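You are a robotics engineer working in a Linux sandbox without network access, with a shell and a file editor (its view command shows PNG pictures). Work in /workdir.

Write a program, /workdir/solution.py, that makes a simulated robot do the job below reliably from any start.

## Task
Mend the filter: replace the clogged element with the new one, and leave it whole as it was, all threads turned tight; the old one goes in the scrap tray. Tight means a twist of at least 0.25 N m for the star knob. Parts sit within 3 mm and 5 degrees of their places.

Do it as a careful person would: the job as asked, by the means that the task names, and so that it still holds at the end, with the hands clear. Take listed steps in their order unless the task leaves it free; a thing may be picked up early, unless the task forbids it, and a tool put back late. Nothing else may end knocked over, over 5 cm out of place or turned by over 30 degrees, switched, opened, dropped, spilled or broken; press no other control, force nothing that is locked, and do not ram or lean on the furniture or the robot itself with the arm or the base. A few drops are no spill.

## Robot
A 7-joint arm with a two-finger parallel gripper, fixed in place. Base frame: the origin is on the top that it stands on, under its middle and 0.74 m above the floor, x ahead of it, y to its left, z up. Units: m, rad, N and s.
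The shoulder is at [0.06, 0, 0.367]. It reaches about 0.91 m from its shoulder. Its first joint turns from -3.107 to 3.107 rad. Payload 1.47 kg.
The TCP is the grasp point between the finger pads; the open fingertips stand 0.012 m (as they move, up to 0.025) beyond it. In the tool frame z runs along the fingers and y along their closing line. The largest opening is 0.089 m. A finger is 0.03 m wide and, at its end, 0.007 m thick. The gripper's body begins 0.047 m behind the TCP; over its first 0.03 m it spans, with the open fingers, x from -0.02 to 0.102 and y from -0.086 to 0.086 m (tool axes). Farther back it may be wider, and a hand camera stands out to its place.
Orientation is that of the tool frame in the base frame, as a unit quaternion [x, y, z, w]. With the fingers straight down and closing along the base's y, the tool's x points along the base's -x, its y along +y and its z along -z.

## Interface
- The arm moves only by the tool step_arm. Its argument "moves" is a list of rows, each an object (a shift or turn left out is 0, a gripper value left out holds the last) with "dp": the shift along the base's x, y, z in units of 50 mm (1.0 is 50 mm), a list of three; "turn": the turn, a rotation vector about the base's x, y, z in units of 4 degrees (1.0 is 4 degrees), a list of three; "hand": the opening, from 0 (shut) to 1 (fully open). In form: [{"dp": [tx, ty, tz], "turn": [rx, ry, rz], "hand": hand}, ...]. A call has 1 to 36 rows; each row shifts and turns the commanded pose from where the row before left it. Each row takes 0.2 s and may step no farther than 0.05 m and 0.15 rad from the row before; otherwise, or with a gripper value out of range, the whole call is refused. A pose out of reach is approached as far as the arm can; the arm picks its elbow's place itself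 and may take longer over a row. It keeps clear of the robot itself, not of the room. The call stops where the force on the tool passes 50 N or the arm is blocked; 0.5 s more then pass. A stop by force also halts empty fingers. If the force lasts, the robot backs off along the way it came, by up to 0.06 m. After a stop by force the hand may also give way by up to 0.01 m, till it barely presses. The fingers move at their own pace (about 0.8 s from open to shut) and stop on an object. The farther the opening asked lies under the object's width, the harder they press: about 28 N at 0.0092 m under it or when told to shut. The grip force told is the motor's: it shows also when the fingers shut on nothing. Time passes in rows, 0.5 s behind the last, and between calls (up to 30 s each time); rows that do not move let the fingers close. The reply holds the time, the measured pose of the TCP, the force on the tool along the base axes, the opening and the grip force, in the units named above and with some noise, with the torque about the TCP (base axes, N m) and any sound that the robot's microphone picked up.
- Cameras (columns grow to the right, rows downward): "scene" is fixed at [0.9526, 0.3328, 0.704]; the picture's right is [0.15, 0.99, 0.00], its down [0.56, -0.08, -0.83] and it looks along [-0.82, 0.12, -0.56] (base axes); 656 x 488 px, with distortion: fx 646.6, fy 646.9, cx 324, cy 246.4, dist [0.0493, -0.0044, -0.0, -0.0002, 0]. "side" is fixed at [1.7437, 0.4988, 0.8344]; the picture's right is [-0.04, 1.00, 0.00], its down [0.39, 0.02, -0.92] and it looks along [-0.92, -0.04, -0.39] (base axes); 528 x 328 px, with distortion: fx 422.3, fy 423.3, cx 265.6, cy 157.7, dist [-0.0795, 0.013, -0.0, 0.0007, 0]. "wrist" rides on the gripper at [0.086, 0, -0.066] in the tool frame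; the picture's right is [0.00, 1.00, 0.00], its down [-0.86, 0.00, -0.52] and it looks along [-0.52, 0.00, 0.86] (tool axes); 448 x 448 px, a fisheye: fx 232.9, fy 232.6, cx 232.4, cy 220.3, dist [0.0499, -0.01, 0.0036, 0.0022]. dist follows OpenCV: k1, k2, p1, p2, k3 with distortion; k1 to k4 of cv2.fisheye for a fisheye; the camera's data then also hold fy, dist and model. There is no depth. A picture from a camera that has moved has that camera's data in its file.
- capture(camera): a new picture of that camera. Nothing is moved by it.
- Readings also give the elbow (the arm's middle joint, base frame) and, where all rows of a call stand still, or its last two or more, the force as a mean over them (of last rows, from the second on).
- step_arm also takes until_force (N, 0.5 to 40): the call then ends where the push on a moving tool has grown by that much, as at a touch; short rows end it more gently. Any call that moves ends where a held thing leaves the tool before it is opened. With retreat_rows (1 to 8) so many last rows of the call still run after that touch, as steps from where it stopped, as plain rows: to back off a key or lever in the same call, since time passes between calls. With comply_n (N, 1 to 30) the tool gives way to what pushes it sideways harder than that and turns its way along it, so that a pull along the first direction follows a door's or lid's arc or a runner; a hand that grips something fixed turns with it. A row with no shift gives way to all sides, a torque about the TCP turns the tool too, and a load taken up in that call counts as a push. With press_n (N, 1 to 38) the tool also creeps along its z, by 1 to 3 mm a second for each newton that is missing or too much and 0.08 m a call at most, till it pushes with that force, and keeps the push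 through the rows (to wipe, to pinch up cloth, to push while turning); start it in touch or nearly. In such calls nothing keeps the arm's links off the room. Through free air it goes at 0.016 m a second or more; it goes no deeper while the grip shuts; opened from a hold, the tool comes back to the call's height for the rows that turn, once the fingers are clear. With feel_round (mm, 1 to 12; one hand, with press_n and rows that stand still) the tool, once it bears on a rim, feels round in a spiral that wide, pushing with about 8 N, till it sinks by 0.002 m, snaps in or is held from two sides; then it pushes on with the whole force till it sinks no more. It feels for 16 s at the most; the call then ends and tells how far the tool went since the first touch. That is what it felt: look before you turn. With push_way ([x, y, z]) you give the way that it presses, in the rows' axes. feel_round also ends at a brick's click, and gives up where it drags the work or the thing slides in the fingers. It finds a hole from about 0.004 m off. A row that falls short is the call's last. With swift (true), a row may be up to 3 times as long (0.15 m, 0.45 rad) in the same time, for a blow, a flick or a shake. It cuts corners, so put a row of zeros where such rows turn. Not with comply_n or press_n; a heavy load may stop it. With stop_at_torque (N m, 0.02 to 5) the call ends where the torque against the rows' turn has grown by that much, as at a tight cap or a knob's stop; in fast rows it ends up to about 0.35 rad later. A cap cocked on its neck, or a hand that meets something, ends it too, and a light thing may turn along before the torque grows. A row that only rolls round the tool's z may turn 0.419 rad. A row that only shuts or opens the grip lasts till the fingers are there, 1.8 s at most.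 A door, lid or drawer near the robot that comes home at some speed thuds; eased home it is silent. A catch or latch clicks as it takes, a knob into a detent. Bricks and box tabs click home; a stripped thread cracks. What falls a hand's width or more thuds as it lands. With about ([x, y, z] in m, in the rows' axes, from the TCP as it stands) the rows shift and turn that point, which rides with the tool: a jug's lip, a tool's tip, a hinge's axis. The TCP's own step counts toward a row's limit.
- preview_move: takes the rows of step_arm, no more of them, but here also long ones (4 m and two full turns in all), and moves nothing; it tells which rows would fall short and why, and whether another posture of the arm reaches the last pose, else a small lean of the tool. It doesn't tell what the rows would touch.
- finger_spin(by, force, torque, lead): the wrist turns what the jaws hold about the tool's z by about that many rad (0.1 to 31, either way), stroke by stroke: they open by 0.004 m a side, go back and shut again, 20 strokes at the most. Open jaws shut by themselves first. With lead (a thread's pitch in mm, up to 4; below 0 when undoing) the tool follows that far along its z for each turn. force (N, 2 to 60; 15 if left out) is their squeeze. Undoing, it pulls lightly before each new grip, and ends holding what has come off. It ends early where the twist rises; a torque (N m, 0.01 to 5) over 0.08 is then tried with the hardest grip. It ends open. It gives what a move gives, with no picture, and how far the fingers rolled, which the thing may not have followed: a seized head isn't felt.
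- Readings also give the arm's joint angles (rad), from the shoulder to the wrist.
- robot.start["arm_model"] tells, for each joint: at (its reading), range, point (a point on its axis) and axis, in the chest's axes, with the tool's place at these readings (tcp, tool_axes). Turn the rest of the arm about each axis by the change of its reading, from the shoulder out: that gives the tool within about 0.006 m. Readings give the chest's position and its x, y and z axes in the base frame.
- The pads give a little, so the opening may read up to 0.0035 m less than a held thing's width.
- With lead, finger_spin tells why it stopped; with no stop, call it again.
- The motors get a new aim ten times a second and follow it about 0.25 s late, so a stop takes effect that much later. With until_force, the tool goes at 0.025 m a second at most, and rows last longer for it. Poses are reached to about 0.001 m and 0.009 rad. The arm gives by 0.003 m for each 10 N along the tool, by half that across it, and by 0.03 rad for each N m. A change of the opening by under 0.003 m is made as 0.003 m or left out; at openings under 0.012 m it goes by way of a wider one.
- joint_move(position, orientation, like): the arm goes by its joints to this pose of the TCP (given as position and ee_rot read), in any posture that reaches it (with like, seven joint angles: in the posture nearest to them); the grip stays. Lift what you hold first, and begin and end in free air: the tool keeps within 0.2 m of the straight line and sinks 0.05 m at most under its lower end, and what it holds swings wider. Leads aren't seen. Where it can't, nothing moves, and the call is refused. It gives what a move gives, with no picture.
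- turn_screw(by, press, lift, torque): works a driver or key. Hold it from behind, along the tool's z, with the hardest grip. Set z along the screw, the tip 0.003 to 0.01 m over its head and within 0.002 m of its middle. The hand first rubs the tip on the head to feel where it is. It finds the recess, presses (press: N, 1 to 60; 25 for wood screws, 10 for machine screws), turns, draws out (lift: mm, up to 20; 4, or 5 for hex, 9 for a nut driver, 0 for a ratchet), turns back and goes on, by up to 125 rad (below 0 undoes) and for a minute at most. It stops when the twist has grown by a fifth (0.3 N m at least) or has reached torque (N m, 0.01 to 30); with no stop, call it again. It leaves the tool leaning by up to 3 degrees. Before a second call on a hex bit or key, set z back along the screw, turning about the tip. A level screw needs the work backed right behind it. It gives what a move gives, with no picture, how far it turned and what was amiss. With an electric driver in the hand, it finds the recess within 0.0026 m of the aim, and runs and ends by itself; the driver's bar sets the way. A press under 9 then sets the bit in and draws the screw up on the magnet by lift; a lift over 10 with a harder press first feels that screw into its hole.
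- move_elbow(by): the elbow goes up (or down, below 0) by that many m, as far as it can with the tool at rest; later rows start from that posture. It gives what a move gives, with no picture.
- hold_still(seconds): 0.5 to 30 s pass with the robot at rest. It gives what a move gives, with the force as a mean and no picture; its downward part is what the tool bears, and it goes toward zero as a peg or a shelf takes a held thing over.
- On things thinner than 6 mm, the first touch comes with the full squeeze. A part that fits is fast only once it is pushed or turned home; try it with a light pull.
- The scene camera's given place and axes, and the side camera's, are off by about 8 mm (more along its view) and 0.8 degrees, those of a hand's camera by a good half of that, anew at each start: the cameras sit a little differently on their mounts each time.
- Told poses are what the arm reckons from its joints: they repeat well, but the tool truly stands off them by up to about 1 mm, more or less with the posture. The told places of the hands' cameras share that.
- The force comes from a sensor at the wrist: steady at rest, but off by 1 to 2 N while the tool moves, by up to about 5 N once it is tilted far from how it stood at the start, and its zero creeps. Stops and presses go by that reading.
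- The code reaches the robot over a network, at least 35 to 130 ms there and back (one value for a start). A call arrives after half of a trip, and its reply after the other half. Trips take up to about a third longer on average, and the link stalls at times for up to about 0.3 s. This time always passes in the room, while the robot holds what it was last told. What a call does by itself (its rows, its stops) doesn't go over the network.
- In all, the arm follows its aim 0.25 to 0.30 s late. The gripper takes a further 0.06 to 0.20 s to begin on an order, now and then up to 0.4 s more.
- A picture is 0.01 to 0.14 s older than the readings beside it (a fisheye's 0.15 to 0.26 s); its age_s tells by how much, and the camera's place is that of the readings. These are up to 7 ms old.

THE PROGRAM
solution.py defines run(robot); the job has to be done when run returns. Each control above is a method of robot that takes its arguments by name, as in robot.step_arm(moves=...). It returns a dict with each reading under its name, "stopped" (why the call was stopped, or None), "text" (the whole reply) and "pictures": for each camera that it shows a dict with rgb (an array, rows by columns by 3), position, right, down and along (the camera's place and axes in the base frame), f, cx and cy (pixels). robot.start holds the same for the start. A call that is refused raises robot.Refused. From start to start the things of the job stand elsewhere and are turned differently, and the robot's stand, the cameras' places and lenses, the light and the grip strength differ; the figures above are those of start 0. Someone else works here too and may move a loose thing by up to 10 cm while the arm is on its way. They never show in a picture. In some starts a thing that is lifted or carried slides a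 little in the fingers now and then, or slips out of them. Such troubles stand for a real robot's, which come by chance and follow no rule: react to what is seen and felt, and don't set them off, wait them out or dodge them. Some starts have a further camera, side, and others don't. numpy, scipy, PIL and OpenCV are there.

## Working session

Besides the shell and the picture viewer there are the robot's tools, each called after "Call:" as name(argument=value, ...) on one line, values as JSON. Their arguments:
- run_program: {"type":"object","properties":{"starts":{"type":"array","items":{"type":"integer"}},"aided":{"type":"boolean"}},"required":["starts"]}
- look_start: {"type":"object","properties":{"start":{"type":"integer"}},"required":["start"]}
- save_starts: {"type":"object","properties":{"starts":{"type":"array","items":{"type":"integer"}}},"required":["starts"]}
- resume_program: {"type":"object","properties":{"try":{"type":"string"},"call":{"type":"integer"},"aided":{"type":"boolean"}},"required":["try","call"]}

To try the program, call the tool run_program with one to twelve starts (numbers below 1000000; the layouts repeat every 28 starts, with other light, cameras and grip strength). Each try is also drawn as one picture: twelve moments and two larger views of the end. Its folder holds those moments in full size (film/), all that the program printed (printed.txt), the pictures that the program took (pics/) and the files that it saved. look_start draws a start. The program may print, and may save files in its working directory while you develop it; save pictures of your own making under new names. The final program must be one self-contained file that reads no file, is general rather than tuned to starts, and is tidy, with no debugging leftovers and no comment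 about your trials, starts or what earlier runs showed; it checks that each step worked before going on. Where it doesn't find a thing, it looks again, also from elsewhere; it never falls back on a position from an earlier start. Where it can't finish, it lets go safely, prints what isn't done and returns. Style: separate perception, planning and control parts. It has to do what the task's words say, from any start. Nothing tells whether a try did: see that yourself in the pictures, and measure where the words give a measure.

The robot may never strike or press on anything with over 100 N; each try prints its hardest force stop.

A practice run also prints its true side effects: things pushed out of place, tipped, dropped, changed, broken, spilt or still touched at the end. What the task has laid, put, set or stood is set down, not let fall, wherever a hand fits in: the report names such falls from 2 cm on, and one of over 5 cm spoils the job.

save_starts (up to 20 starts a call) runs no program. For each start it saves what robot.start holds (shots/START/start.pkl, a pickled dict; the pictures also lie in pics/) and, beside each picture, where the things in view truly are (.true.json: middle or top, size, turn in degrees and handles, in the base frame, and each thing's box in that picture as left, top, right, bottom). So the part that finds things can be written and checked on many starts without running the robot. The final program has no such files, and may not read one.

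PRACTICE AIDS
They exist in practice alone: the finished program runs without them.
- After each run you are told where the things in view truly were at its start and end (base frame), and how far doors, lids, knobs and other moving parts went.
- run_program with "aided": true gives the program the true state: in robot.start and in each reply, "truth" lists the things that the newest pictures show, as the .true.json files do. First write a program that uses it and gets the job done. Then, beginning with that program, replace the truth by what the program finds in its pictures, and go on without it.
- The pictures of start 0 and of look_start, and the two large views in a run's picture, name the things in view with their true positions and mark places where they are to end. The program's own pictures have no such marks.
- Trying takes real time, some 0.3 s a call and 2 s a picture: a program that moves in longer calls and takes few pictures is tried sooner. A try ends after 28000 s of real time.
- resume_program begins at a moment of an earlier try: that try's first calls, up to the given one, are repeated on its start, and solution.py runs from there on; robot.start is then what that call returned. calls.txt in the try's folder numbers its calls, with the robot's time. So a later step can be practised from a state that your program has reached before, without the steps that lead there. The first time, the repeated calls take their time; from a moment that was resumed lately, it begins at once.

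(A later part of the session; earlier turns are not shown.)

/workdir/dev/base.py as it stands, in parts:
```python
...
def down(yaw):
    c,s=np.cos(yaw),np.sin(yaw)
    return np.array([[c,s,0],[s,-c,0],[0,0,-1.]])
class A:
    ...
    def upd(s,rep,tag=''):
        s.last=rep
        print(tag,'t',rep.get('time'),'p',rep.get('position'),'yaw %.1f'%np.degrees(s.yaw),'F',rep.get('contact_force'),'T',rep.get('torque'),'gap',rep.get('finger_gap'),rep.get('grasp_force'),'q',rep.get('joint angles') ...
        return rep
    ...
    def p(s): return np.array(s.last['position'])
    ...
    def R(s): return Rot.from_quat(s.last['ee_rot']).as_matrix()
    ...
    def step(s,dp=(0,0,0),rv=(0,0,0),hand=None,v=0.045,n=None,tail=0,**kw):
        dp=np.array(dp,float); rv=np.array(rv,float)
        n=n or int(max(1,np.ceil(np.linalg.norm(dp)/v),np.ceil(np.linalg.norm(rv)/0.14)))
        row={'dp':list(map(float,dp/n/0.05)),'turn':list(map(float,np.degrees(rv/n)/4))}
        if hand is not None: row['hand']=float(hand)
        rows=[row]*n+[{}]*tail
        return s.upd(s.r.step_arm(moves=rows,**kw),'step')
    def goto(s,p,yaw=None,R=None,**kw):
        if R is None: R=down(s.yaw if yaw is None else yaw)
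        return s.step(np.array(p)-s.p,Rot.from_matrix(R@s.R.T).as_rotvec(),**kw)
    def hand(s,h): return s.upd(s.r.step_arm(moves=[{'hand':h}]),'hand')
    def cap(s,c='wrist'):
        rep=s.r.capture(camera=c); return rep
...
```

```bash
cd /workdir; ls runs runs/005*/pics | grep -v json | tr '\n' ' '; cut -c1-260 runs/005*/printed.txt | head -40
```

```text
runs: 003_start0 004_start0 005_start0  runs/005_start0/pics: 030_wrist.png 032_scene.png 034_wrist.png 036_wrist.png 039_wrist.png 042_wrist.png 045_wrist.png 047_wrist.png 049_wrist.png 051_wrist.png 053_wrist.png 054_scene.png 056_wrist.png 059_wrist.png 062_wrist.png 065_wrist.png 068_wrist.png 069_scene.png  t 192.6 p [0.2974, 0.5511, 0.2232] yaw -112.8 F [0.1, 0.3, -0.1] T [-0.05, 0.01, -0.01] gap 0.0392 27.6 q [0.476, 0.752, 0.915, 1.583, -0.637, 1.127, -2.773] stop None []
step t 195.6 p [0.2978, 0.5528, 0.261] yaw 158.6 F [0.4, 0.4, -0.2] T [-0.05, 0.06, -0.01] gap 0.0392 27.8 q [0.651, 0.593, 0.667, 1.548, -0.393, 1.131, -1.367] stop None []
step t 198.7 p [0.2962, 0.5511, 0.2596] yaw 67.0 F [0.4, 0.4, -0.5] T [-0.06, 0.06, -0.02] gap 0.0392 28.1 q [0.857, 0.525, 0.389, 1.566, -0.215, 1.094, 0.127] stop None []
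step t 200.3 p [0.3964, 0.4325, 0.2596] yaw 66.8 F [-0.2, 0.8, -0.3] T [-0.12, -0.03, -0.01] gap 0.0392 28.1 q [0.595, 0.34, 0.353, 1.824, -0.134, 1.002, -0.164] stop None []
step t 202.3 p [0.3975, 0.4314, 0.04] yaw 66.7 F [-0.2, 0.0, -0.6] T [-0.01, -0.04, -0.01] gap 0.0392 27.4 q [0.679, 0.761, 0.23, 1.88, -0.311, 0.536, -0.049] stop None []
step t 204.4 p [0.3973, 0.4318, 0.0266] yaw 66.7 F [0.5, 0.1, -0.2] T [-0.01, 0.05, -0.01] gap 0.0392 27.7 q [0.688, 0.796, 0.22, 1.866, -0.318, 0.515, -0.042] stop stopped in row 7: the force on the tool changed by as much as was asked; the commanded pose now
contact_force: [0.5, 0.1, -0.2] | torque: [-0.01, 0.05, -0.01] | finger_gap: 0.0392 | grasp_force: 27.7 | joints allow a turn about the tool's z of: [3.84, -3.491] | stopped in row 7: the force on the tool changed by as much as was asked; the commanded pose no
     {'name': 'new element', 'centre': [0.394, 0.638, 0.04], 'size': [0.044, 0.044, 0.08], 'yaw': 67.0, 'tilt': 0, 'foot_top_z': [0.0, 0.08]}
     {'name': 'filter bowl', 'centre': [0.297, 0.552, 0.092], 'size': [0.058, 0.058, 0.104], 'yaw': 45.0, 'tilt': 0, 'foot_top_z': [0.04, 0.144]}
     {'name': 'star knob', 'centre': [0.397, 0.432, 0.012], 'size': [0.04, 0.04, 0.024], 'yaw': -133.0, 'tilt': 0, 'foot_top_z': [0.0, 0.025]}
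hand t 205.8 p [0.3973, 0.4318, 0.0266] yaw 66.7 F [0.5, 0.2, -0.3] T [-0.02, 0.07, -0.01] gap 0.0716 0.2 q [0.688, 0.796, 0.22, 1.866, -0.318, 0.515, -0.042] stop None []
step t 207.0 p [0.3976, 0.4317, 0.1065] yaw 66.7 F [0.7, 0.4, -0.3] T [-0.07, 0.1, 0.0] gap 0.0716 0.1 q [0.639, 0.607, 0.283, 1.911, -0.262, 0.658, -0.08] stop None []
     {'name': 'new element', 'centre': [0.394, 0.638, 0.04], 'size': [0.044, 0.044, 0.08], 'yaw': 67.0, 'tilt': 0, 'foot_top_z': [0.0, 0.08]}
     {'name': 'filter bowl', 'centre': [0.297, 0.552, 0.092], 'size': [0.058, 0.058, 0.104], 'yaw': 45.0, 'tilt': 0, 'foot_top_z': [0.04, 0.144]}
     {'name': 'star knob', 'centre': [0.397, 0.432, 0.012], 'size': [0.04, 0.04, 0.024], 'yaw': -133.0, 'tilt': 0, 'foot_top_z': [0.0, 0.025]}
step t 208.6 p [0.3972, 0.4313, 0.2407] yaw 66.7 F [-0.1, -0.3, 0.0] T [0.03, -0.01, -0.01] gap 0.0884 0.1 q [0.585, 0.367, 0.36, 1.848, -0.154, 0.955, -0.152] stop None []
step t 210.2 p [0.2961, 0.5525, 0.2397] yaw 66.6 F [0.5, -0.1, -0.3] T [0.0, 0.07, -0.01] gap 0.0884 0.0 q [0.85, 0.555, 0.398, 1.581, -0.236, 1.056, 0.15] stop None []
step t 211.4 p [0.2978, 0.5527, 0.1901] yaw 66.6 F [0.3, 0.1, 0.1] T [0.0, 0.03, 0.0] gap 0.0884 0.0 q [0.86, 0.623, 0.377, 1.623, -0.267, 0.949, 0.168] stop None []
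step t 214.4 p [0.2968, 0.5517, 0.1342] yaw 67.2 F [0.2, 0.3, -0.2] T [-0.04, 0.03, -0.01] gap 0.0884 0.1 q [0.876, 0.712, 0.349, 1.651, -0.307, 0.836, 0.183] stop None []
hand t 216.6 p [0.2969, 0.5517, 0.1346] yaw 67.0 F [0.1, 0.2, -0.3] T [0.0, 0.02, -0.01] gap 0.058 28.0 q [0.876, 0.71, 0.349, 1.651, -0.305, 0.836, 0.183] stop None []
step t 218.4 p [0.2968, 0.5511, 0.1546] yaw 67.2 F [0.0, 0.1, -2.2] T [-0.02, 0.0, -0.01] gap 0.058 27.5 q [0.867, 0.674, 0.361, 1.651, -0.291, 0.873, 0.175] stop None []
     {'name': 'new element', 'centre': [0.394, 0.638, 0.04], 'size': [0.044, 0.044, 0.08], 'yaw': 67.0, 'tilt': 0, 'foot_top_z': [0.0, 0.08]}
     {'name': 'filter bowl', 'centre': [0.297, 0.551, 0.112], 'size': [0.058, 0.058, 0.104], 'yaw': 45.0, 'tilt': 0, 'foot_top_z': [0.06, 0.164]}
     {'name': 'star knob', 'centre': [0.397, 0.432, 0.012], 'size': [0.04, 0.04, 0.024], 'yaw': -133.0, 'tilt': 0, 'foot_top_z': [0.0, 0.025]}
step t 220.8 p [0.2969, 0.5508, 0.2743] yaw 67.0 F [0.0, 0.1, -2.1] T [-0.01, 0.0, -0.01] gap 0.058 28.1 q [0.845, 0.517, 0.408, 1.536, -0.218, 1.138, 0.129] stop None []
     {'name': 'new element', 'centre': [0.394, 0.638, 0.04], 'size': [0.044, 0.044, 0.08], 'yaw': 67.0, 'tilt': 0, 'foot_top_z': [0.0, 0.08]}
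     {'name': 'brass end cap', 'centre': [0.297, 0.552, 0.13], 'size': [0.038, 0.038, 0.019], 'yaw': 45.0, 'tilt': 0, 'foot_top_z': [0.12, 0.139]}
     {'name': 'filter bowl', 'centre': [0.297, 0.551, 0.232], 'size': [0.058, 0.058, 0.104], 'yaw': 45.0, 'tilt': 0, 'foot_top_z': [0.18, 0.284]}
     {'name': 'star knob', 'centre': [0.397, 0.432, 0.012], 'size': [0.04, 0.04, 0.024], 'yaw': -133.0, 'tilt': 0, 'foot_top_z': [0.0, 0.025]}
     {'name': 'clogged element', 'centre': [0.297, 0.552, 0.08], 'size': [0.044, 0.044, 0.08], 'yaw': 45.0, 'tilt': 0, 'foot_top_z': [0.04, 0.12]}
     {'name': 'new element', 'centre': [0.394, 0.638, 0.04], 'size': [0.044, 0.044, 0.08], 'yaw': 67.0, 'tilt': 0, 'foot_top_z': [0.0, 0.08]}
     {'name': 'brass end cap', 'centre': [0.297, 0.552, 0.13], 'size': [0.038, 0.038, 0.019], 'yaw': 45.0, 'tilt': 0, 'foot_top_z': [0.12, 0.139]}
     {'name': 'filter bowl', 'centre': [0.297, 0.551, 0.232], 'size': [0.058, 0.058, 0.104], 'yaw': 45.0, 'tilt': 0, 'foot_top_z': [0.18, 0.284]}
     {'name': 'star knob', 'centre': [0.397, 0.432, 0.012], 'size': [0.04, 0.04, 0.024], 'yaw': -133.0, 'tilt': 0, 'foot_top_z': [0.0, 0.025]}
     {'name': 'clogged element', 'centre': [0.297, 0.552, 0.08], 'size': [0.044, 0.044, 0.08], 'yaw': 45.0, 'tilt': 0, 'foot_top_z': [0.04, 0.12]}
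step t 222.7 p [0.2763, 0.3823, 0.2742] yaw 66.6 F [-0.1, 0.2, -1.9] T [-0.04, -0.03, -0.01] gap 0.058 28.1 q [0.632, -0.042, 0.421, 2.244, 0.021, 0.934, -0.122] stop None []
step t 224.3 p [0.2771, 0.3824, 0.1058] yaw 66.7 F [0.3, 0.5, -2.4] T [-0.08, 0.05, -0.01] gap 0.058 27.7 q [0.688, 0.353, 0.342, 2.356, -0.265, 0.463, 0.084] stop None []
step t 226.2 p [0.278, 0.383, 0.0944] yaw 66.7 F [0.4, -0.3, 0.0] T [0.03, 0.02, 0.0] gap 0.058 27.7 q [0.702, 0.387, 0.323, 2.351, -0.29, 0.435, 0.103] stop stopped in row 6: the force on the tool changed by as much as was asked; the commanded pose now lies o
     {'name': 'new element', 'centre': [0.394, 0.638, 0.04], 'size': [0.044, 0.044, 0.08], 'yaw': 67.0, 'tilt': 0, 'foot_top_z': [0.0, 0.08]}
     {'name': 'brass end cap', 'centre': [0.297, 0.552, 0.13], 'size': [0.038, 0.038, 0.019], 'yaw': 45.0, 'tilt': 0, 'foot_top_z': [0.12, 0.139]}
```

```bash
cd /workdir; cat > dev/mont.py <<'E'
import sys,glob
from PIL import Image, ImageDraw
# mont.py rundir cols size names...
d,cols,size=sys.argv[1],int(sys.argv[2]),int(sys.argv[3]); names=sys.argv[4:]
d=glob.glob(f'/workdir/runs/{d}*')[0]
fs=[sorted(glob.glob(f'{d}/pics/{n}*.png'))[-1] for n in names] if names else sorted(glob.glob(f'{d}/pics/*wrist.png'))
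W=Image.new('RGB',(size*cols,size*((len(fs)+cols-1)//cols)))
for i,f in enumerate(fs):
    im=Image.open(f).convert('RGB'); im.thumbnail((size,size)) if im.width>size else None
    if im.width<size: im=im.resize((size,size*im.height//im.width),Image.LANCZOS)
    ImageDraw.Draw(im).text((3,3),f.split('/')[-1][:3],fill=(255,255,0)); W.paste(im,(size*(i%cols),size*(i//cols)))
W.save('/workdir/v.png')
E
python3 dev/mont.py 005 4 448 030 034 039 045 049 053 062 068
```

```text
(no output)
```

View /workdir/v.png

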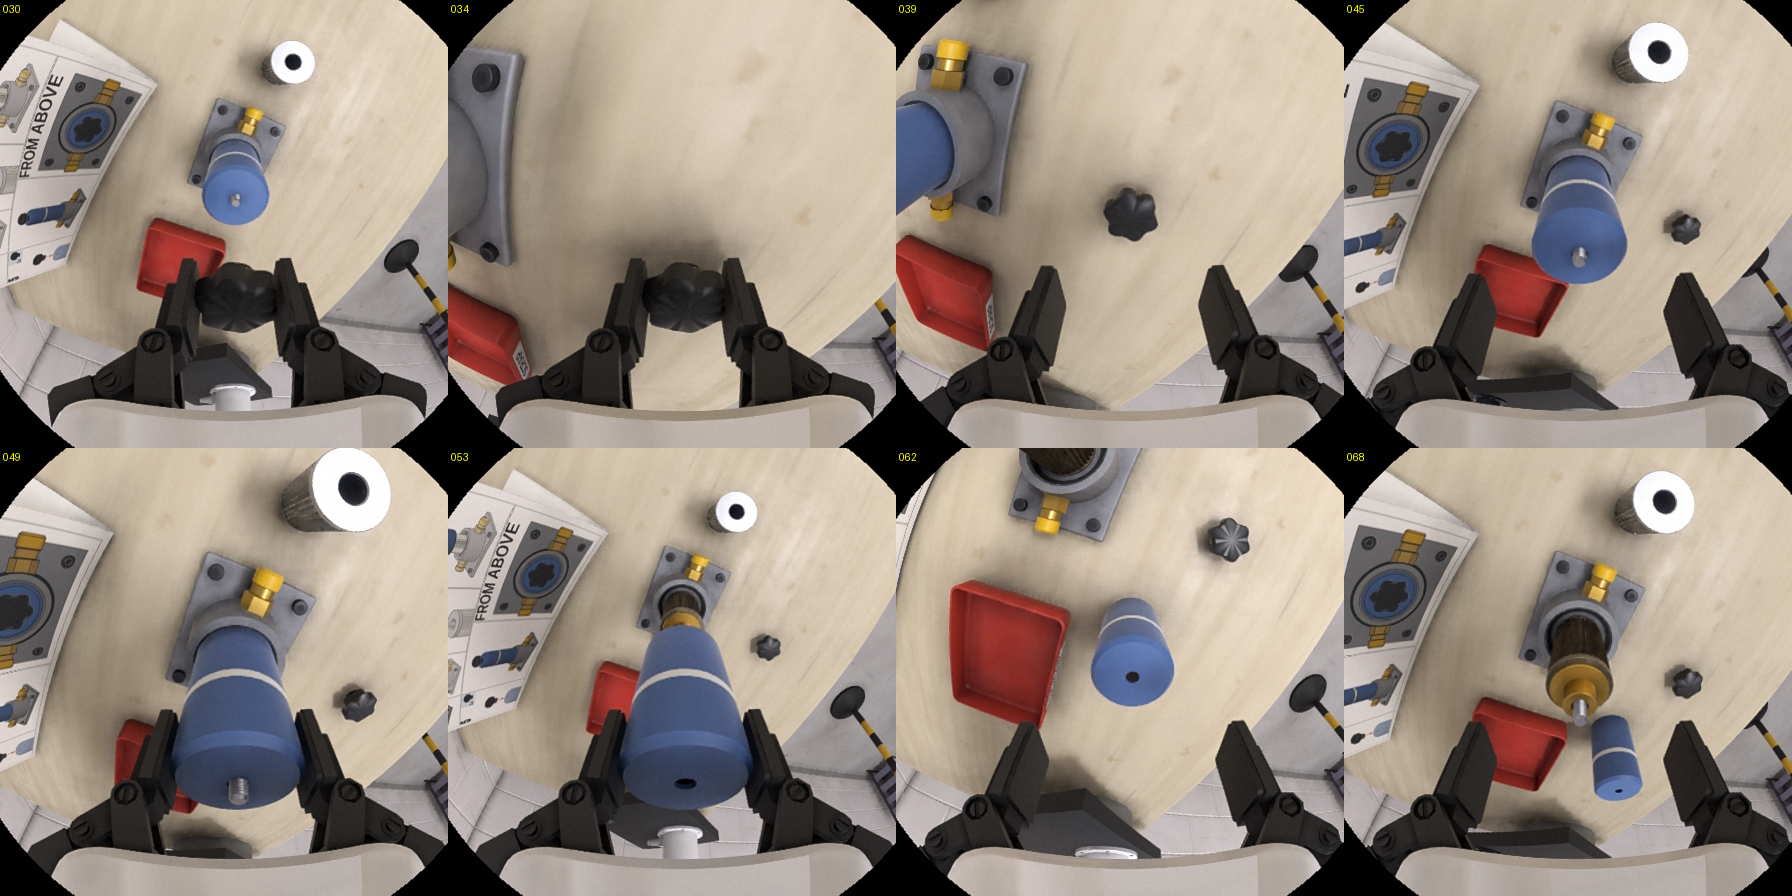

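```bash
cd /workdir; tail -4 runs/005_start0/calls.txt; cat >> dev/base.py <<'E'
def short(t): return ' | '.join(l for l in t.split('\n') if not l.startswith(('chest','elbow','joint','position','ee_rot','time','contact_f','torque:','finger_gap','grasp_f')))
def tr(rep,*names):
    for t in rep.get('truth',[]):
        if any(k in t['name'] for k in names): print('    ',t['name'],t['centre'],t['yaw'],t['tilt'],t['foot_top_z'])
E
sed -i "s/print(tag,'t',rep.get('time'),'p',rep.get('position'),'yaw %.1f'%np.degrees(s.yaw),'F',rep.get('contact_force'),'T',rep.get('torque'),'gap',rep.get('finger_gap'),rep.get('grasp_force'),'q',rep.get('joint angles'),'stop',rep.get('stopped'),list(rep.get('pictures',{})))/print(tag,rep.get('time'),rep.get('position'),'%.0f'%np.degrees(s.yaw),'F',rep.get('contact_force'),rep.get('torque'),rep.get('finger_gap'),rep.get('grasp_force'),short(rep['text']))/" dev/base.py
cat dev/base.py > solution.py; cat >> solution.py <<'E'
def run(robot):
    a=A(robot)
    a.upd(robot.hold_still(seconds=0.5))
    c=np.array([0.297,0.552]); az=np.arctan2(c[1],c[0]-.06)
    a.goto([c[0],c[1],0.148],az,hand=0.5,v=0.01); a.cap()
    a.hand(0); a.cap()
    a.step((0,0,0.01),v=0.002); tr(a.cap(),'cap')
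    a.step((0,0,0.04),v=0.01); tr(a.cap(),'cap'); a.cap('scene')
    k=c+[0.16,-0.04]
    a.goto([k[0],k[1],0.2],az); a.goto([k[0],k[1],0.04],az)
    a.step((0,0,-0.03),v=0.003,until_force=3); tr(a.cap(),'cap')
    a.hand(0.6); a.step((0,0,0.06)); tr(a.cap(),'cap')
    a.goto([k[0],k[1],0.2],az,hand=1); a.goto([c[0],c[1],0.2],az); a.cap()
    a.goto([c[0],c[1],0.115],az,v=0.01,until_force=8); a.cap()
    a.hand(0); a.cap()
    a.step((0,0,0.02),v=0.003); tr(a.cap(),'clog')
    a.step((0,0,0.12),v=0.015); tr(a.cap(),'clog'); a.cap('scene')
    t=np.array([0.127,0.41])
    a.goto([t[0],t[1],0.25],az); a.goto([t[0],t[1],0.09],az)
    a.step((0,0,-0.03),v=0.003,until_force=3); tr(a.cap(),'clog')
    a.hand(1); a.step((0,0,0.16)); tr(a.cap(),'clog')
    a.goto([c[0],c[1],0.24],az); a.cap()
    a.goto([c[0],c[1],0.16],az); a.cap(); a.cap('scene')
    a.goto([c[0]-0.03,c[1]-0.07,0.13],az); a.cap()
    a.goto([c[0]-0.03,c[1]-0.07,0.2],az)
    e=np.array([0.394,0.638])
    a.goto([e[0],e[1],0.2],az);  a.goto([e[0],e[1],0.12],az); a.cap()
    a.goto([e[0],e[1],0.075],az); a.hand(0); a.cap()
    a.step((0,0,0.17)); a.goto([c[0],c[1],0.245],az); tr(a.cap(),'new')
    a.step((0,0,-0.11),v=0.005,until_force=4); tr(a.cap(),'new')
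    a.step((0,0,-0.03),v=0.003,until_force=4); tr(a.cap(),'new')
E
```

```text
57 231.6 s capture
58 232.8 s step_arm
59 233.0 s capture
60 233.1 s capture
```

Call:
resume_program(try="005_start0", call=58, aided=true)

```text
start 0: the program ran to its end; ended at 294 s after 57 calls; force stops 0; side effects: cf new is still touched; picture: runs/006_start0/film.png
truly, at the start (base frame, m): new element middle [0.394, 0.638, 0.04], turned 67.0 degrees; filter bowl middle [0.297, 0.552, 0.092], turned 45.0 degrees; star knob middle [0.297, 0.552, 0.156], turned 45.0 degrees; scrap tray top [0.127, 0.41, 0.004], turned 45.0 degrees
truly, at the end (base frame, m): new element middle [0.297, 0.552, 0.08], turned 67.0 degrees; brass end cap middle [0.457, 0.51, 0.01], turned 46.0 degrees; filter bowl middle [0.277, 0.383, 0.052], turned 45.0 degrees; star knob middle [0.397, 0.432, 0.012], turned -133.0 degrees; clogged element middle [0.126, 0.41, 0.044], turned 50.0 degrees; scrap tray top [0.127, 0.41, 0.004], turned 45.0 degrees; scrap tray middle [0.127, 0.41, 0.018], turned 45.0 degrees; coolant filter leaflet middle [0.015, 0.674, 0.133], turned 27.0 degrees
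101] 46.0 0 [0.061, 0.141]
step 262.5 [0.2969, 0.5516, 0.2552] 67 F [0.3, 0.0, -1.0] [0.01, 0.04, -0.01] 0.0432 28.1 
     clogged element [0.296, 0.552, 0.221] 46.0 0 [0.181, 0.261]
step 264.4 [0.127, 0.4095, 0.2489] 67 F [-0.5, -0.5, -1.0] [0.05, -0.07, -0.03] 0.0432 27.5 
step 265.9 [0.127, 0.4112, 0.0917] 67 F [0.1, -0.2, -1.1] [0.03, 0.02, -0.02] 0.0428 26.0 
step 267.8 [0.1269, 0.411, 0.0787] 67 F [0.1, 0.0, 0.4] [0.03, 0.01, -0.01] 0.0428 26.2 stopped in row 6: the force on the tool changed by as much as was asked; the commanded pose now lies on the row's line, as far along as the tool got
     clogged element [0.126, 0.41, 0.044] 50.0 0 [0.004, 0.084]
hand 269.4 [0.1269, 0.4109, 0.0786] 67 F [0.0, -0.2, 0.1] [0.03, 0.0, -0.01] 0.0884 0.0 mean force: [0.1, -0.07, 0.18]
step 270.8 [0.1271, 0.4105, 0.2389] 67 F [0.1, 0.3, -0.2] [-0.04, 0.0, -0.01] 0.0884 0.0 
     clogged element [0.126, 0.41, 0.044] 50.0 0 [0.004, 0.084]
step 272.6 [0.2974, 0.553, 0.2394] 67 F [0.0, 0.2, -0.3] [-0.01, 0.01, 0.0] 0.0884 0.0 
step 273.8 [0.2979, 0.552, 0.1607] 67 F [0.3, 0.4, 0.2] [-0.06, 0.05, -0.01] 0.0884 0.1 
step 275.3 [0.2661, 0.4815, 0.1291] 67 F [-0.2, 0.3, -0.1] [-0.06, -0.03, -0.01] 0.0884 0.0 
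step 276.6 [0.2667, 0.4812, 0.1995] 67 F [0.1, 0.3, -0.4] [-0.05, 0.02, -0.01] 0.0884 0.0 
step 278.7 [0.3945, 0.6368, 0.2001] 67 F [0.3, 0.2, -0.7] [-0.04, 0.04, -0.02] 0.0884 0.1 
step 279.9 [0.394, 0.6395, 0.1206] 67 F [-0.1, -0.1, -0.1] [0.01, -0.02, 0.01] 0.0884 0.1 
step 281.1 [0.3936, 0.6391, 0.0757] 67 F [0.3, 0.5, -0.1] [-0.07, 0.03, -0.02] 0.0884 0.0 
hand 283.1 [0.3937, 0.6383, 0.0748] 67 F [-0.1, 0.0, -0.2] [-0.01, -0.01, -0.01] 0.044 27.7 mean force: [-0.01, -0.07, -0.22]
step 284.8 [0.3927, 0.6362, 0.2127] 67 F [0.0, 0.0, 0.0] [-0.02, -0.01, -0.02] 0.044 27.9 out of reach, approached as far as the arm can: row 4 (row 4: the arm is stretched; short by 0.032 m and 0.0 rad)
step 286.4 [0.2976, 0.552, 0.2456] 67 F [0.4, 0.7, -0.6] [-0.11, 0.05, -0.01] 0.044 28.2 
     new element [0.297, 0.552, 0.21] 67.0 0 [0.17, 0.251]
step 291.6 [0.2969, 0.5523, 0.1346] 67 F [0.3, -0.1, -1.0] [-0.01, 0.05, -0.02] 0.044 27.5 
     new element [0.297, 0.553, 0.1] 67.0 0 [0.06, 0.14]
step 294.2 [0.2972, 0.5516, 0.1146] 67 F [0.0, -0.5, 0.1] [-0.04, 0.06, -0.01] 0.044 27.5 stopped in row 9: the force on the tool changed by as much as was asked; the commanded pose now lies on the row's line, as far along as the tool got
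     new element [0.297, 0.552, 0.08] 67.0 0 [0.04, 0.12]
```

```bash
cd /workdir; ls runs/006*/pics | grep -v json | tr '\n' ' '; cut -c1-260 runs/006*/printed.txt | head -30
```

```text
073_wrist.png 075_wrist.png 077_wrist.png 079_wrist.png 080_scene.png 084_wrist.png 087_wrist.png 090_wrist.png 093_wrist.png 095_wrist.png 097_wrist.png 099_wrist.png 100_scene.png 104_wrist.png 107_wrist.png 109_wrist.png 111_wrist.png 112_scene.png 114_wrist.png 118_wrist.png 121_wrist.png 124_wrist.png 127_wrist.png 129_wrist.png  234.0 [0.2974, 0.5519, 0.1801] 67 F [0.3, 0.2, -0.1] [-0.04, 0.04, -0.01] 0.0884 0.1 mean force: [0.29, 0.26, -0.13]
step 235.5 [0.2973, 0.5526, 0.1484] 67 F [0.4, -0.1, 0.3] [0.02, 0.05, -0.01] 0.0444 0.0 
hand 237.1 [0.2972, 0.5521, 0.1497] 67 F [0.5, 1.6, 2.1] [0.01, 0.04, -0.01] 0.0196 28.2 mean force: [0.21, 0.79, 1.41]
step 238.9 [0.2972, 0.5523, 0.1574] 67 F [0.7, 0.8, -1.3] [0.02, 0.02, -0.01] 0.0196 27.9 
     brass end cap [0.296, 0.551, 0.138] 46.0 0 [0.128, 0.147]
step 240.5 [0.2963, 0.5521, 0.1977] 67 F [-0.1, -0.1, -1.0] [0.02, -0.02, -0.01] 0.0196 27.3 
     brass end cap [0.296, 0.551, 0.178] 46.0 0 [0.168, 0.187]
step 242.2 [0.4571, 0.5127, 0.2002] 67 F [-0.3, 0.5, -0.6] [-0.07, -0.03, -0.02] 0.0196 27.7 
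step 243.8 [0.4576, 0.5113, 0.0398] 67 F [-0.1, 0.0, -1.5] [-0.02, 0.0, -0.01] 0.0196 28.2 
step 245.6 [0.4582, 0.5117, 0.0297] 67 F [0.3, 0.5, 0.0] [-0.02, 0.0, -0.02] 0.0196 28.0 stopped in row 6: the force on the tool changed by as much as was asked; the commanded pose now lies on the row's line, as far along as the tool got
     brass end cap [0.457, 0.51, 0.01] 46.0 0 [0.0, 0.019]
hand 247.1 [0.4582, 0.5117, 0.0297] 67 F [0.1, 0.3, -0.1] [-0.04, 0.01, -0.01] 0.0528 0.1 mean force: [0.16, 0.27, -0.04]
step 248.3 [0.4578, 0.5116, 0.0895] 67 F [0.1, 0.2, -0.1] [-0.02, 0.02, -0.01] 0.0528 0.2 
     brass end cap [0.457, 0.51, 0.01] 46.0 0 [0.0, 0.019]
step 249.9 [0.4572, 0.5115, 0.2007] 67 F [0.3, 0.4, -0.1] [-0.08, 0.03, -0.01] 0.0888 0.1 
step 251.5 [0.296, 0.5518, 0.1995] 67 F [0.4, 0.0, -0.1] [-0.01, 0.06, 0.0] 0.0888 0.1 
step 255.7 [0.2976, 0.5517, 0.1147] 67 F [0.1, 0.0, 0.0] [-0.01, 0.0, -0.01] 0.0888 0.1 
hand 257.9 [0.2974, 0.5516, 0.1143] 67 F [0.1, 0.2, 0.0] [-0.03, 0.02, -0.01] 0.0432 27.8 mean force: [0.12, 0.22, -0.14]
step 260.1 [0.2973, 0.5524, 0.1357] 67 F [0.0, -0.2, -0.5] [0.03, 0.0, -0.01] 0.0432 27.5 
     clogged element [0.297, 0.552, 0.101] 46.0 0 [0.061, 0.141]
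step 262.5 [0.2969, 0.5516, 0.2552] 67 F [0.3, 0.0, -1.0] [0.01, 0.04, -0.01] 0.0432 28.1 
     clogged element [0.296, 0.552, 0.221] 46.0 0 [0.181, 0.261]
step 264.4 [0.127, 0.4095, 0.2489] 67 F [-0.5, -0.5, -1.0] [0.05, -0.07, -0.03] 0.0432 27.5 
step 265.9 [0.127, 0.4112, 0.0917] 67 F [0.1, -0.2, -1.1] [0.03, 0.02, -0.02] 0.0428 26.0 
step 267.8 [0.1269, 0.411, 0.0787] 67 F [0.1, 0.0, 0.4] [0.03, 0.01, -0.01] 0.0428 26.2 stopped in row 6: the force on the tool changed by as much as was asked; the commanded pose now lies on the row's line, as far along as the tool got
     clogged element [0.126, 0.41, 0.044] 50.0 0 [0.004, 0.084]
hand 269.4 [0.1269, 0.4109, 0.0786] 67 F [0.0, -0.2, 0.1] [0.03, 0.0, -0.01] 0.0884 0.0 mean force: [0.1, -0.07, 0.18]
step 270.8 [0.1271, 0.4105, 0.2389] 67 F [0.1, 0.3, -0.2] [-0.04, 0.0, -0.01] 0.0884 0.0 
     clogged element [0.126, 0.41, 0.044] 50.0 0 [0.004, 0.084]
step 272.6 [0.2974, 0.553, 0.2394] 67 F [0.0, 0.2, -0.3] [-0.01, 0.01, 0.0] 0.0884 0.0 
```

```bash
cd /workdir; python3 dev/mont.py 006 4 448 073 079 087 090 111 114 118 124
```

```text
(no output)
```

View /workdir/v.png

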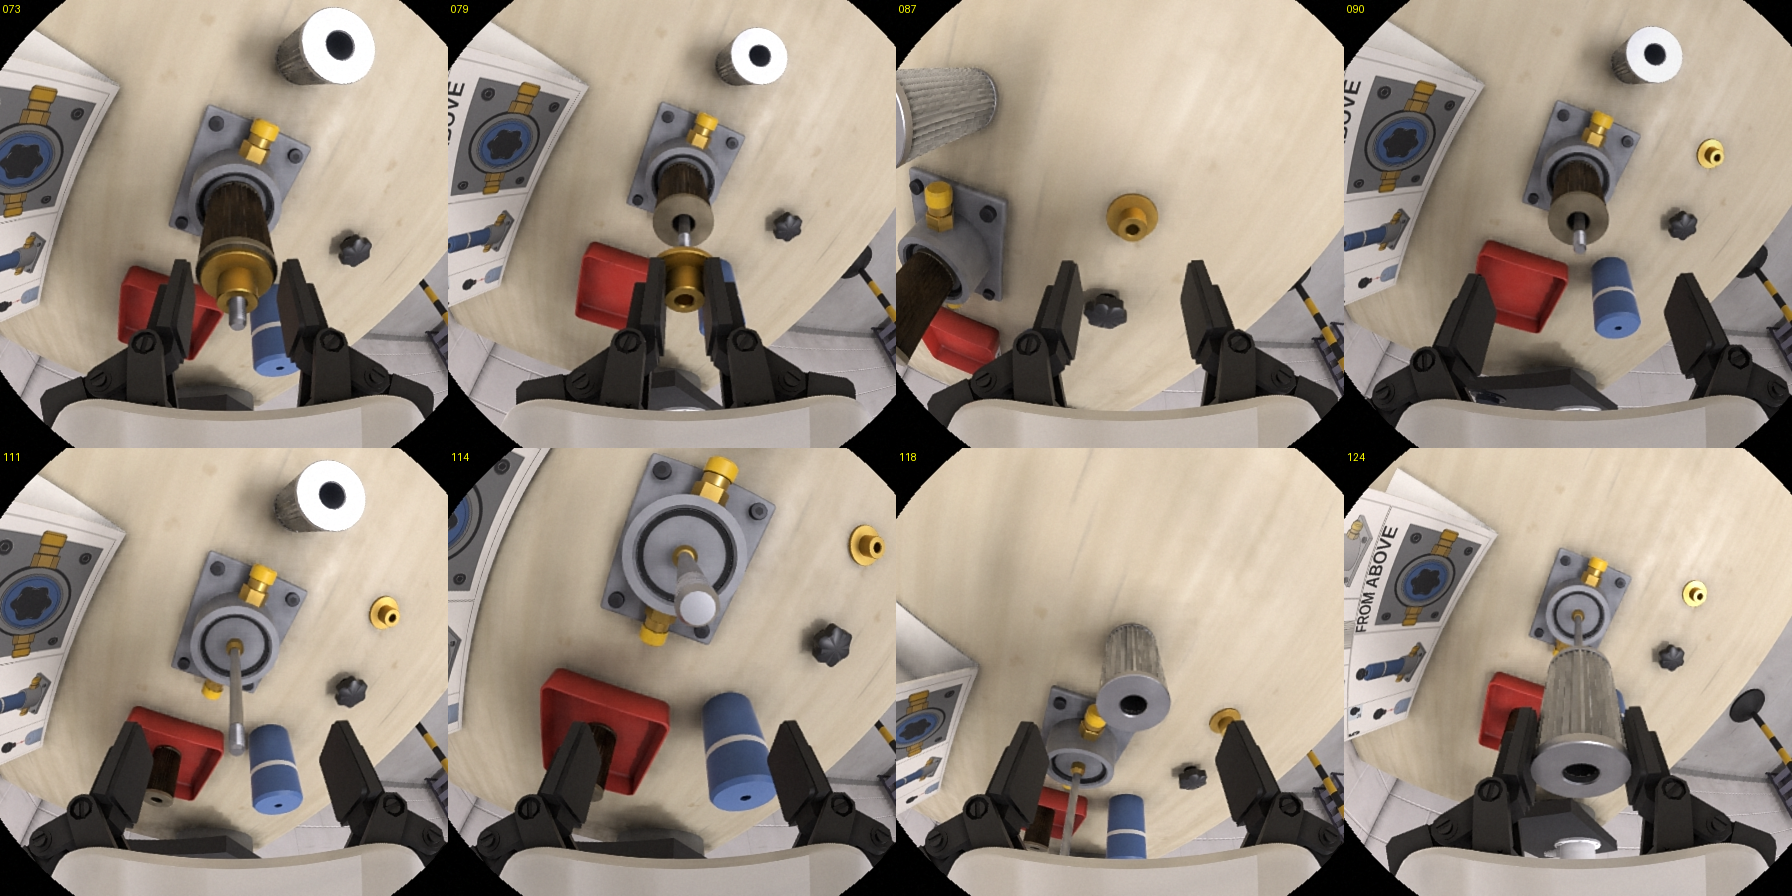

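```bash
cd /workdir; tail -3 runs/006_start0/calls.txt; cat dev/base.py > solution.py; cat >> solution.py <<'E'
def run(robot):
    a=A(robot)
    a.upd(robot.hold_still(seconds=0.5))
    c=np.array([0.297,0.552]); az=np.arctan2(c[1],c[0]-.06); u=np.array([np.cos(az),np.sin(az)])
    def at(xy,z,**k):
        a.goto([xy[0],xy[1],z],az,**k)
    def fine(xy,z):
        at(xy,z); at(xy,z)
    a.hand(0.8); at(c,0.2)
    k=np.array([0.4576,0.5108]); at(k,0.2,hand=0.45); at(k,0.06); fine(k,0.029); a.hand(0); at(k,0.2); 
    for off in (0.003,0.002,0.001):
        fine(c+u*off,0.19); tr(a.cap(),'cap')
        a.step((0,0,-0.045),v=0.003,until_force=5); tr(a.cap(),'cap')
        if off!=0.001: a.step((0,0,0.19-a.p[2]),v=0.01)
    a.hand(0.5); at(c,0.2); tr(a.cap(),'cap')
    b=np.array([0.277,0.383]); at(b,0.2,hand=1); fine(b,0.094); a.hand(0); at(b,0.27)
    for off in (0.003,0.0015):
        fine(c+u*off,0.26); tr(a.cap(),'bowl')
        a.step((0,0,-0.135),v=0.005,until_force=5); tr(a.cap(),'bowl')
        if off!=0.0015: a.step((0,0,0.26-a.p[2]),v=0.02)
    a.hand(1); at(c,0.22); tr(a.cap(),'bowl')
    k=np.array([0.397,0.432]); at(k,0.22,hand=0.7); at(k,0.06); fine(k,0.026); a.hand(0); at(k,0.22); fine(c,0.19); tr(a.cap(),'knob')
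E
```

```text
113 291.7 s capture
114 294.2 s step_arm
115 294.3 s capture
```

Call:
resume_program(try="006_start0", call=114, aided=true)

```text
start 0: the program ran to its end; ended at 365 s after 57 calls; force stops 0; side effects: none; picture: runs/007_start0/film.png
truly, at the start (base frame, m): new element middle [0.394, 0.638, 0.04], turned 67.0 degrees; filter bowl middle [0.297, 0.552, 0.092], turned 45.0 degrees; star knob middle [0.297, 0.552, 0.156], turned 45.0 degrees; scrap tray top [0.127, 0.41, 0.004], turned 45.0 degrees
truly, at the end (base frame, m): new element middle [0.297, 0.552, 0.08], turned 79.0 degrees; brass end cap middle [0.297, 0.552, 0.13], turned 47.0 degrees; filter bowl middle [0.297, 0.551, 0.092], turned 44.0 degrees; star knob middle [0.298, 0.419, 0.012], turned -133.0 degrees; clogged element middle [0.126, 0.411, 0.044], turned 46.0 degrees; scrap tray top [0.127, 0.41, 0.004], turned 45.0 degrees; scrap tray middle [0.127, 0.41, 0.018], turned 45.0 degrees; coolant filter leaflet middle [0.015, 0.674, 0.133], turned 27.0 degrees
 0.3] [-0.04, -0.01, -0.01] 0.0888 0.2 
hand 331.9 [0.2764, 0.3828, 0.0946] 66 F [-0.3, -0.8, 2.9] [-0.05, 0.06, 0.01] 0.058 27.4 mean force: [-0.08, -0.38, 1.82]
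step 333.6 [0.277, 0.3837, 0.2691] 67 F [-0.1, -0.1, -1.4] [0.01, -0.01, -0.02] 0.058 27.5 
step 335.0 [0.2994, 0.5552, 0.2603] 67 F [0.2, 0.2, -1.6] [-0.02, 0.02, -0.01] 0.058 27.7 
step 336.1 [0.2971, 0.5539, 0.2595] 67 F [-0.3, 0.2, -1.7] [-0.04, -0.04, -0.01] 0.058 27.4 
     filter bowl [0.297, 0.554, 0.217] 45.0 0 [0.164, 0.269]
step 341.8 [0.2976, 0.5544, 0.1465] 67 F [0.3, 0.0, -1.8] [-0.01, 0.04, -0.01] 0.058 28.2 stopped in row 25: the force on the tool changed by as much as was asked; the commanded pose now lies on the row's line, as far along as the tool got
     filter bowl [0.297, 0.555, 0.104] 45.0 0 [0.052, 0.156]
step 343.9 [0.2973, 0.5539, 0.259] 67 F [0.5, 0.4, -1.7] [-0.07, 0.06, 0.0] 0.058 27.3 
step 344.8 [0.2977, 0.554, 0.261] 66 F [0.2, 0.1, -2.1] [-0.01, 0.02, -0.02] 0.058 27.7 
step 345.7 [0.2975, 0.5532, 0.26] 67 F [0.1, 0.3, -1.9] [-0.05, 0.02, -0.02] 0.058 28.3 
     filter bowl [0.297, 0.553, 0.217] 45.0 0 [0.165, 0.27]
step 351.4 [0.2975, 0.5536, 0.1451] 67 F [0.4, 0.2, -1.8] [-0.03, 0.06, -0.01] 0.058 27.7 stopped in row 25: the force on the tool changed by as much as was asked; the commanded pose now lies on the row's line, as far along as the tool got
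     filter bowl [0.297, 0.554, 0.103] 45.0 0 [0.05, 0.155]
hand 353.0 [0.2975, 0.5536, 0.1452] 67 F [0.2, 0.0, -0.3] [-0.01, 0.03, -0.01] 0.0884 0.2 mean force: [0.23, 0.12, -0.64]
step 354.2 [0.2966, 0.5519, 0.221] 67 F [0.1, 0.2, -0.2] [-0.05, 0.02, -0.01] 0.0884 0.2 
     filter bowl [0.297, 0.551, 0.092] 44.0 0 [0.04, 0.144]
step 356.0 [0.3976, 0.4315, 0.2183] 67 F [0.3, 0.2, -0.3] [-0.03, 0.05, -0.01] 0.0624 0.0 
step 357.5 [0.3971, 0.4333, 0.061] 67 F [0.3, 0.5, -0.5] [-0.08, 0.02, -0.01] 0.0624 0.0 
step 358.3 [0.3974, 0.4309, 0.0259] 67 F [-0.5, 0.6, 0.1] [-0.1, -0.07, 0.01] 0.0624 0.0 
step 359.2 [0.396, 0.4315, 0.0252] 67 F [0.2, 0.4, -0.3] [-0.06, 0.03, -0.01] 0.0624 0.0 
hand 360.7 [0.3963, 0.4321, 0.0256] 66 F [-0.1, 0.3, -0.2] [-0.06, -0.03, -0.01] 0.0 23.5 mean force: [0.02, 0.34, -0.16]
step 362.5 [0.3967, 0.432, 0.22] 67 F [0.1, 0.1, -0.6] [-0.02, 0.02, 0.0] 0.0 22.3 
step 363.9 [0.298, 0.5519, 0.1899] 67 F [0.1, 0.1, -0.2] [-0.02, 0.0, -0.01] 0.0 22.7 
step 364.8 [0.2962, 0.5518, 0.1897] 67 F [0.5, 0.1, 0.0] [-0.03, 0.09, -0.02] 0.0 22.6 
     star knob [0.298, 0.419, 0.012] -133.0 0 [0.0, 0.025]
```

```bash
cd /workdir; grep -B1 -A1 -E 'stopped|  (brass|filter|star)' runs/007*/printed.txt | cut -c1-150 | grep -v '^--'; tail -2 runs/007*/calls.txt
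```

```text
step 307.9 [0.2983, 0.5549, 0.1901] 67 F [0.1, 0.1, -0.6] [-0.01, 0.03, -0.01] 0.0196 28.6 
     brass end cap [0.298, 0.554, 0.17] 46.0 0 [0.16, 0.179]
step 309.7 [0.2988, 0.555, 0.1818] 67 F [0.0, -0.2, 0.3] [-0.01, 0.02, -0.01] 0.0196 28.0 stopped in row 5: the force on the tool changed by as much a
     brass end cap [0.298, 0.554, 0.162] 46.0 0 [0.152, 0.171]
step 310.7 [0.2984, 0.5546, 0.1894] 67 F [-0.1, -0.1, -0.9] [0.01, -0.03, -0.01] 0.0196 28.4 
step 312.4 [0.2975, 0.553, 0.19] 67 F [0.0, -0.1, -0.8] [0.02, 0.0, -0.01] 0.0196 27.9 
     brass end cap [0.297, 0.552, 0.17] 46.0 1 [0.16, 0.179]
step 316.3 [0.298, 0.553, 0.1494] 67 F [-0.1, -0.3, 0.7] [-0.04, -0.01, -0.01] 0.0196 27.6 stopped in row 15: the force on the tool changed by as much
     brass end cap [0.297, 0.552, 0.13] 46.0 0 [0.12, 0.139]
step 318.1 [0.2974, 0.5525, 0.1902] 67 F [0.1, -0.2, -0.9] [0.02, 0.01, -0.02] 0.0196 28.1 
step 319.9 [0.2973, 0.5526, 0.19] 67 F [0.2, 0.2, -0.8] [-0.03, 0.04, -0.02] 0.0196 28.2 
     brass end cap [0.297, 0.552, 0.17] 46.0 0 [0.16, 0.18]
step 323.8 [0.2974, 0.5528, 0.1495] 67 F [0.2, -0.4, 0.5] [-0.02, 0.06, -0.01] 0.0196 28.1 stopped in row 15: the force on the tool changed by as much
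     brass end cap [0.297, 0.552, 0.129] 47.0 0 [0.12, 0.139]
hand 325.2 [0.2974, 0.5528, 0.1494] 67 F [0.1, 0.0, -0.1] [-0.01, 0.02, -0.02] 0.0448 0.0 mean force: [0.21, -0.04, 0.0]
step 326.4 [0.2969, 0.552, 0.2005] 66 F [0.3, 0.4, -0.4] [-0.06, 0.05, -0.01] 0.0448 0.1 
     brass end cap [0.297, 0.552, 0.13] 47.0 0 [0.12, 0.139]
step 328.0 [0.277, 0.3824, 0.1994] 67 F [0.3, -0.3, -0.1] [0.02, 0.04, -0.01] 0.0888 0.2 
step 336.1 [0.2971, 0.5539, 0.2595] 67 F [-0.3, 0.2, -1.7] [-0.04, -0.04, -0.01] 0.058 27.4 
     filter bowl [0.297, 0.554, 0.217] 45.0 0 [0.164, 0.269]
step 341.8 [0.2976, 0.5544, 0.1465] 67 F [0.3, 0.0, -1.8] [-0.01, 0.04, -0.01] 0.058 28.2 stopped in row 25: the force on the tool changed by as much 
     filter bowl [0.297, 0.555, 0.104] 45.0 0 [0.052, 0.156]
step 343.9 [0.2973, 0.5539, 0.259] 67 F [0.5, 0.4, -1.7] [-0.07, 0.06, 0.0] 0.058 27.3 
step 345.7 [0.2975, 0.5532, 0.26] 67 F [0.1, 0.3, -1.9] [-0.05, 0.02, -0.02] 0.058 28.3 
     filter bowl [0.297, 0.553, 0.217] 45.0 0 [0.165, 0.27]
step 351.4 [0.2975, 0.5536, 0.1451] 67 F [0.4, 0.2, -1.8] [-0.03, 0.06, -0.01] 0.058 27.7 stopped in row 25: the force on the tool changed by as much 
     filter bowl [0.297, 0.554, 0.103] 45.0 0 [0.05, 0.155]
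hand 353.0 [0.2975, 0.5536, 0.1452] 67 F [0.2, 0.0, -0.3] [-0.01, 0.03, -0.01] 0.0884 0.2 mean force: [0.23, 0.12, -0.64]
step 354.2 [0.2966, 0.5519, 0.221] 67 F [0.1, 0.2, -0.2] [-0.05, 0.02, -0.01] 0.0884 0.2 
     filter bowl [0.297, 0.551, 0.092] 44.0 0 [0.04, 0.144]
step 356.0 [0.3976, 0.4315, 0.2183] 67 F [0.3, 0.2, -0.3] [-0.03, 0.05, -0.01] 0.0624 0.0 
step 364.8 [0.2962, 0.5518, 0.1897] 67 F [0.5, 0.1, 0.0] [-0.03, 0.09, -0.02] 0.0 22.6 
     star knob [0.298, 0.419, 0.012] -133.0 0 [0.0, 0.025]
170 364.8 s step_arm
171 364.9 s capture
```

```bash
cd /workdir; cat dev/base.py > solution.py; cat >> solution.py <<'E'
def run(robot):
    a=A(robot)
    T={t['name']:t for t in robot.start['truth']}
    c=np.array(T['star knob']['centre']); az=np.arctan2(c[1],c[0]-0.06)
    cmd=np.array([c[0],c[1],0.28]); Rc=down(az)
    def err(tag):
        print(tag,a.last['time'],np.round((a.p-cmd)*1e3,1),np.round(Rot.from_matrix(a.R@Rc.T).as_rotvec()*1e3,1))
    a.last=robot.joint_move(position=list(cmd),orientation=list(Rot.from_matrix(Rc).as_quat())); err('jm')
    for i in range(2): a.last=robot.hold_still(seconds=0.5); err('  hold')
    def mv(d,ry=0,n=None,tail=0,**k):
        nonlocal cmd,Rc
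        d=np.array(d,float); n=n or int(max(1,np.ceil(np.linalg.norm(d)/0.045),np.ceil(abs(ry)/0.4)))
        a.last=robot.step_arm(moves=[{'dp':list(d/n/0.05),'turn':[0,0,np.degrees(ry/n)/4]}]*n+[{}]*tail,**k)
        cmd=cmd+d; Rc=Rot.from_rotvec([0,0,ry]).as_matrix()@Rc; err(f'mv {d} {ry} n{n} tail{tail}')
    def hold(k=2):
        for i in range(k): a.last=robot.step_arm(moves=[{}]); err('  still')
    mv([0.1,-0.1,0]); hold(3)
    mv([-0.1,0.1,0],tail=3); hold()
    mv([0,0,-0.06],tail=2); hold()
    mv([0.001,0,0]); hold(); mv([0,0.0005,0]); hold()
    mv([0,0,0.04],n=10); hold()
    mv([0,0,-0.04],n=10); hold()
    mv([0,0,0],1.57); hold(); mv([0,0,0],-3.14); hold(); mv([0,0,0],1.57); hold()
    print(a.last['text'])
E
```

```text
(no output)
```

Call:
run_program(starts=[3], aided=true)

```text
start 3: the program ran to its end; ended at 42 s after 34 calls; force stops 0; side effects: none; picture: runs/008_start3/film.png
truly, at the start (base frame, m): new element middle [0.642, -0.103, 0.04], turned -79.0 degrees; filter bowl middle [0.6, 0.08, 0.092], turned 0.0 degrees; star knob middle [0.6, 0.08, 0.156], turned 0.0 degrees; scrap tray top [0.38, 0.1, 0.004], turned 0.0 degrees; coolant filter leaflet middle [0.468, 0.404, 0.133], turned 21.0 degrees
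truly, at the end (base frame, m): new element middle [0.642, -0.103, 0.04], turned -79.0 degrees; filter bowl middle [0.6, 0.08, 0.092], turned 0.0 degrees; star knob middle [0.6, 0.08, 0.156], turned 0.0 degrees; scrap tray top [0.38, 0.1, 0.004], turned 0.0 degrees; scrap tray middle [0.38, 0.1, 0.018], turned 0.0 degrees; coolant filter leaflet middle [0.468, 0.404, 0.133], turned 21.0 degrees
jm 3.4 [-0.3  0.3 -0.5] [ 0.1 -2.  -0.9]
  hold 4.5 [-0.3  0.6 -0.2] [ 0.1 -2.   1.1]
  hold 5.5 [-0.3  0.6 -0.3] [ 0.1 -2.   1.1]
mv [ 0.1 -0.1  0. ] 0 n4 tail0 7.8 [0.3 0.6 0.4] [ 0.1 -2.   1.1]
  still 9.5 [0.3 0.6 0.4] [ 0.1 -2.   1.1]
  still 10.3 [0.3 0.6 0.4] [ 0.1 -2.   1.1]
  still 11.1 [0.3 0.6 0.4] [ 0.1 -2.   1.1]
mv [-0.1  0.1  0. ] 0 n4 tail3 13.2 [-0.5  0.3 -0.2] [ 0.1 -2.   1.1]
  still 14.0 [-0.4  0.2 -0.2] [ 0.1 -2.   1.1]
  still 14.8 [-0.4  0.2 -0.2] [ 0.1 -2.   1.1]
mv [ 0.    0.   -0.06] 0 n2 tail2 16.3 [-0.1  0.1 -0.1] [ 0.1 -2.   1.1]
  still 17.1 [-0.1  0.1  0.1] [ 0.1 -2.   1.1]
  still 18.0 [-0.1  0.1  0.1] [ 0.1 -2.   1.1]
mv [0.001 0.    0.   ] 0 n1 tail0 18.9 [ 0.2  0.3 -0. ] [ 0.1 -2.   1.1]
  still 19.8 [ 0.1  0.3 -0.2] [ 0.1 -2.   1.1]
  still 20.6 [ 0.1  0.3 -0.1] [ 0.1 -2.   1.1]
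mv [0.     0.0005 0.    ] 0 n1 tail0 21.4 [ 0.2 -0.2 -0.1] [ 0.1 -2.   1.1]
  still 22.3 [ 0.1 -0.2 -0.1] [ 0.1 -2.   1.1]
  still 23.1 [ 0.1 -0.2 -0.1] [ 0.1 -2.   1.1]
mv [0.   0.   0.04] 0 n10 tail0 25.8 [0.6 0.3 0.7] [ 0.1 -2.   1.1]
  still 26.6 [0.5 0.3 0.3] [ 0.1 -2.   1.1]
  still 27.4 [0.5 0.3 0.3] [ 0.1 -2.   1.1]
mv [ 0.    0.   -0.04] 0 n10 tail0 30.1 [-0.2 -0.3 -0.3] [ 0.1 -2.   1.1]
  still 30.9 [-0.2 -0.1 -0.1] [ 0.1 -2.   1.1]
  still 31.7 [-0.2 -0.1 -0.1] [ 0.1 -2.   1.1]
mv [0. 0. 0.] 1.57 n4 tail0 33.2 [-0.4  0.1  0. ] [ 1.5 -1.3  6.6]
  still 34.0 [-0.4 -0.1 -0.1] [ 1.5 -1.3  1. ]
  still 34.9 [-0.4 -0.1 -0.1] [ 1.5 -1.3  1. ]
mv [0. 0. 0.] -3.14 n8 tail0 37.1 [-0.1 -0.3  0.5] [ 1.7 -4.1 -5. ]
  still 37.9 [-0.1  0.   0.6] [ 1.7 -4.1  0.7]
  still 38.8 [-0.1  0.   0.5] [ 1.7 -4.1  2.2]
mv [0. 0. 0.] 1.57 n4 tail0 40.3 [-0.1 -0.6  0. ] [-0.3  4.   1.1]
  still 41.1 [ 0.  -0.5  0.4] [-0.1  2.  -2.9]
  still 42.0 [ 0.  -0.5  0.4] [-0.1  2.  -2.9]
time: 42.0
position: [0.601, 0.08, 0.2204]
ee_rot: [0.997, 0.072, -0.001, 0.0]
contact_force: [0.0, -0.1, -0.1]
mean force: [0.0, 0.04, -0.06]
torque: [0.04, 0.0, 0.0]
finger_gap: 0.0888
grasp_force: 0.2
joint angles: [0.597, 0.419, -0.503, 1.868, 0.25, 0.918, -0.166]
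elbow: [0.208, 0.07, 0.6159]
joints allow a turn about the tool's z of: [3.665, -3.142]
chest position: [0.0002, -0.0001, 0.3671]
chest axes: [[1.0, 0.0, 0.0], [0.0, 1.0, 0.0], [0.0, 0.0, 1.0]]
```

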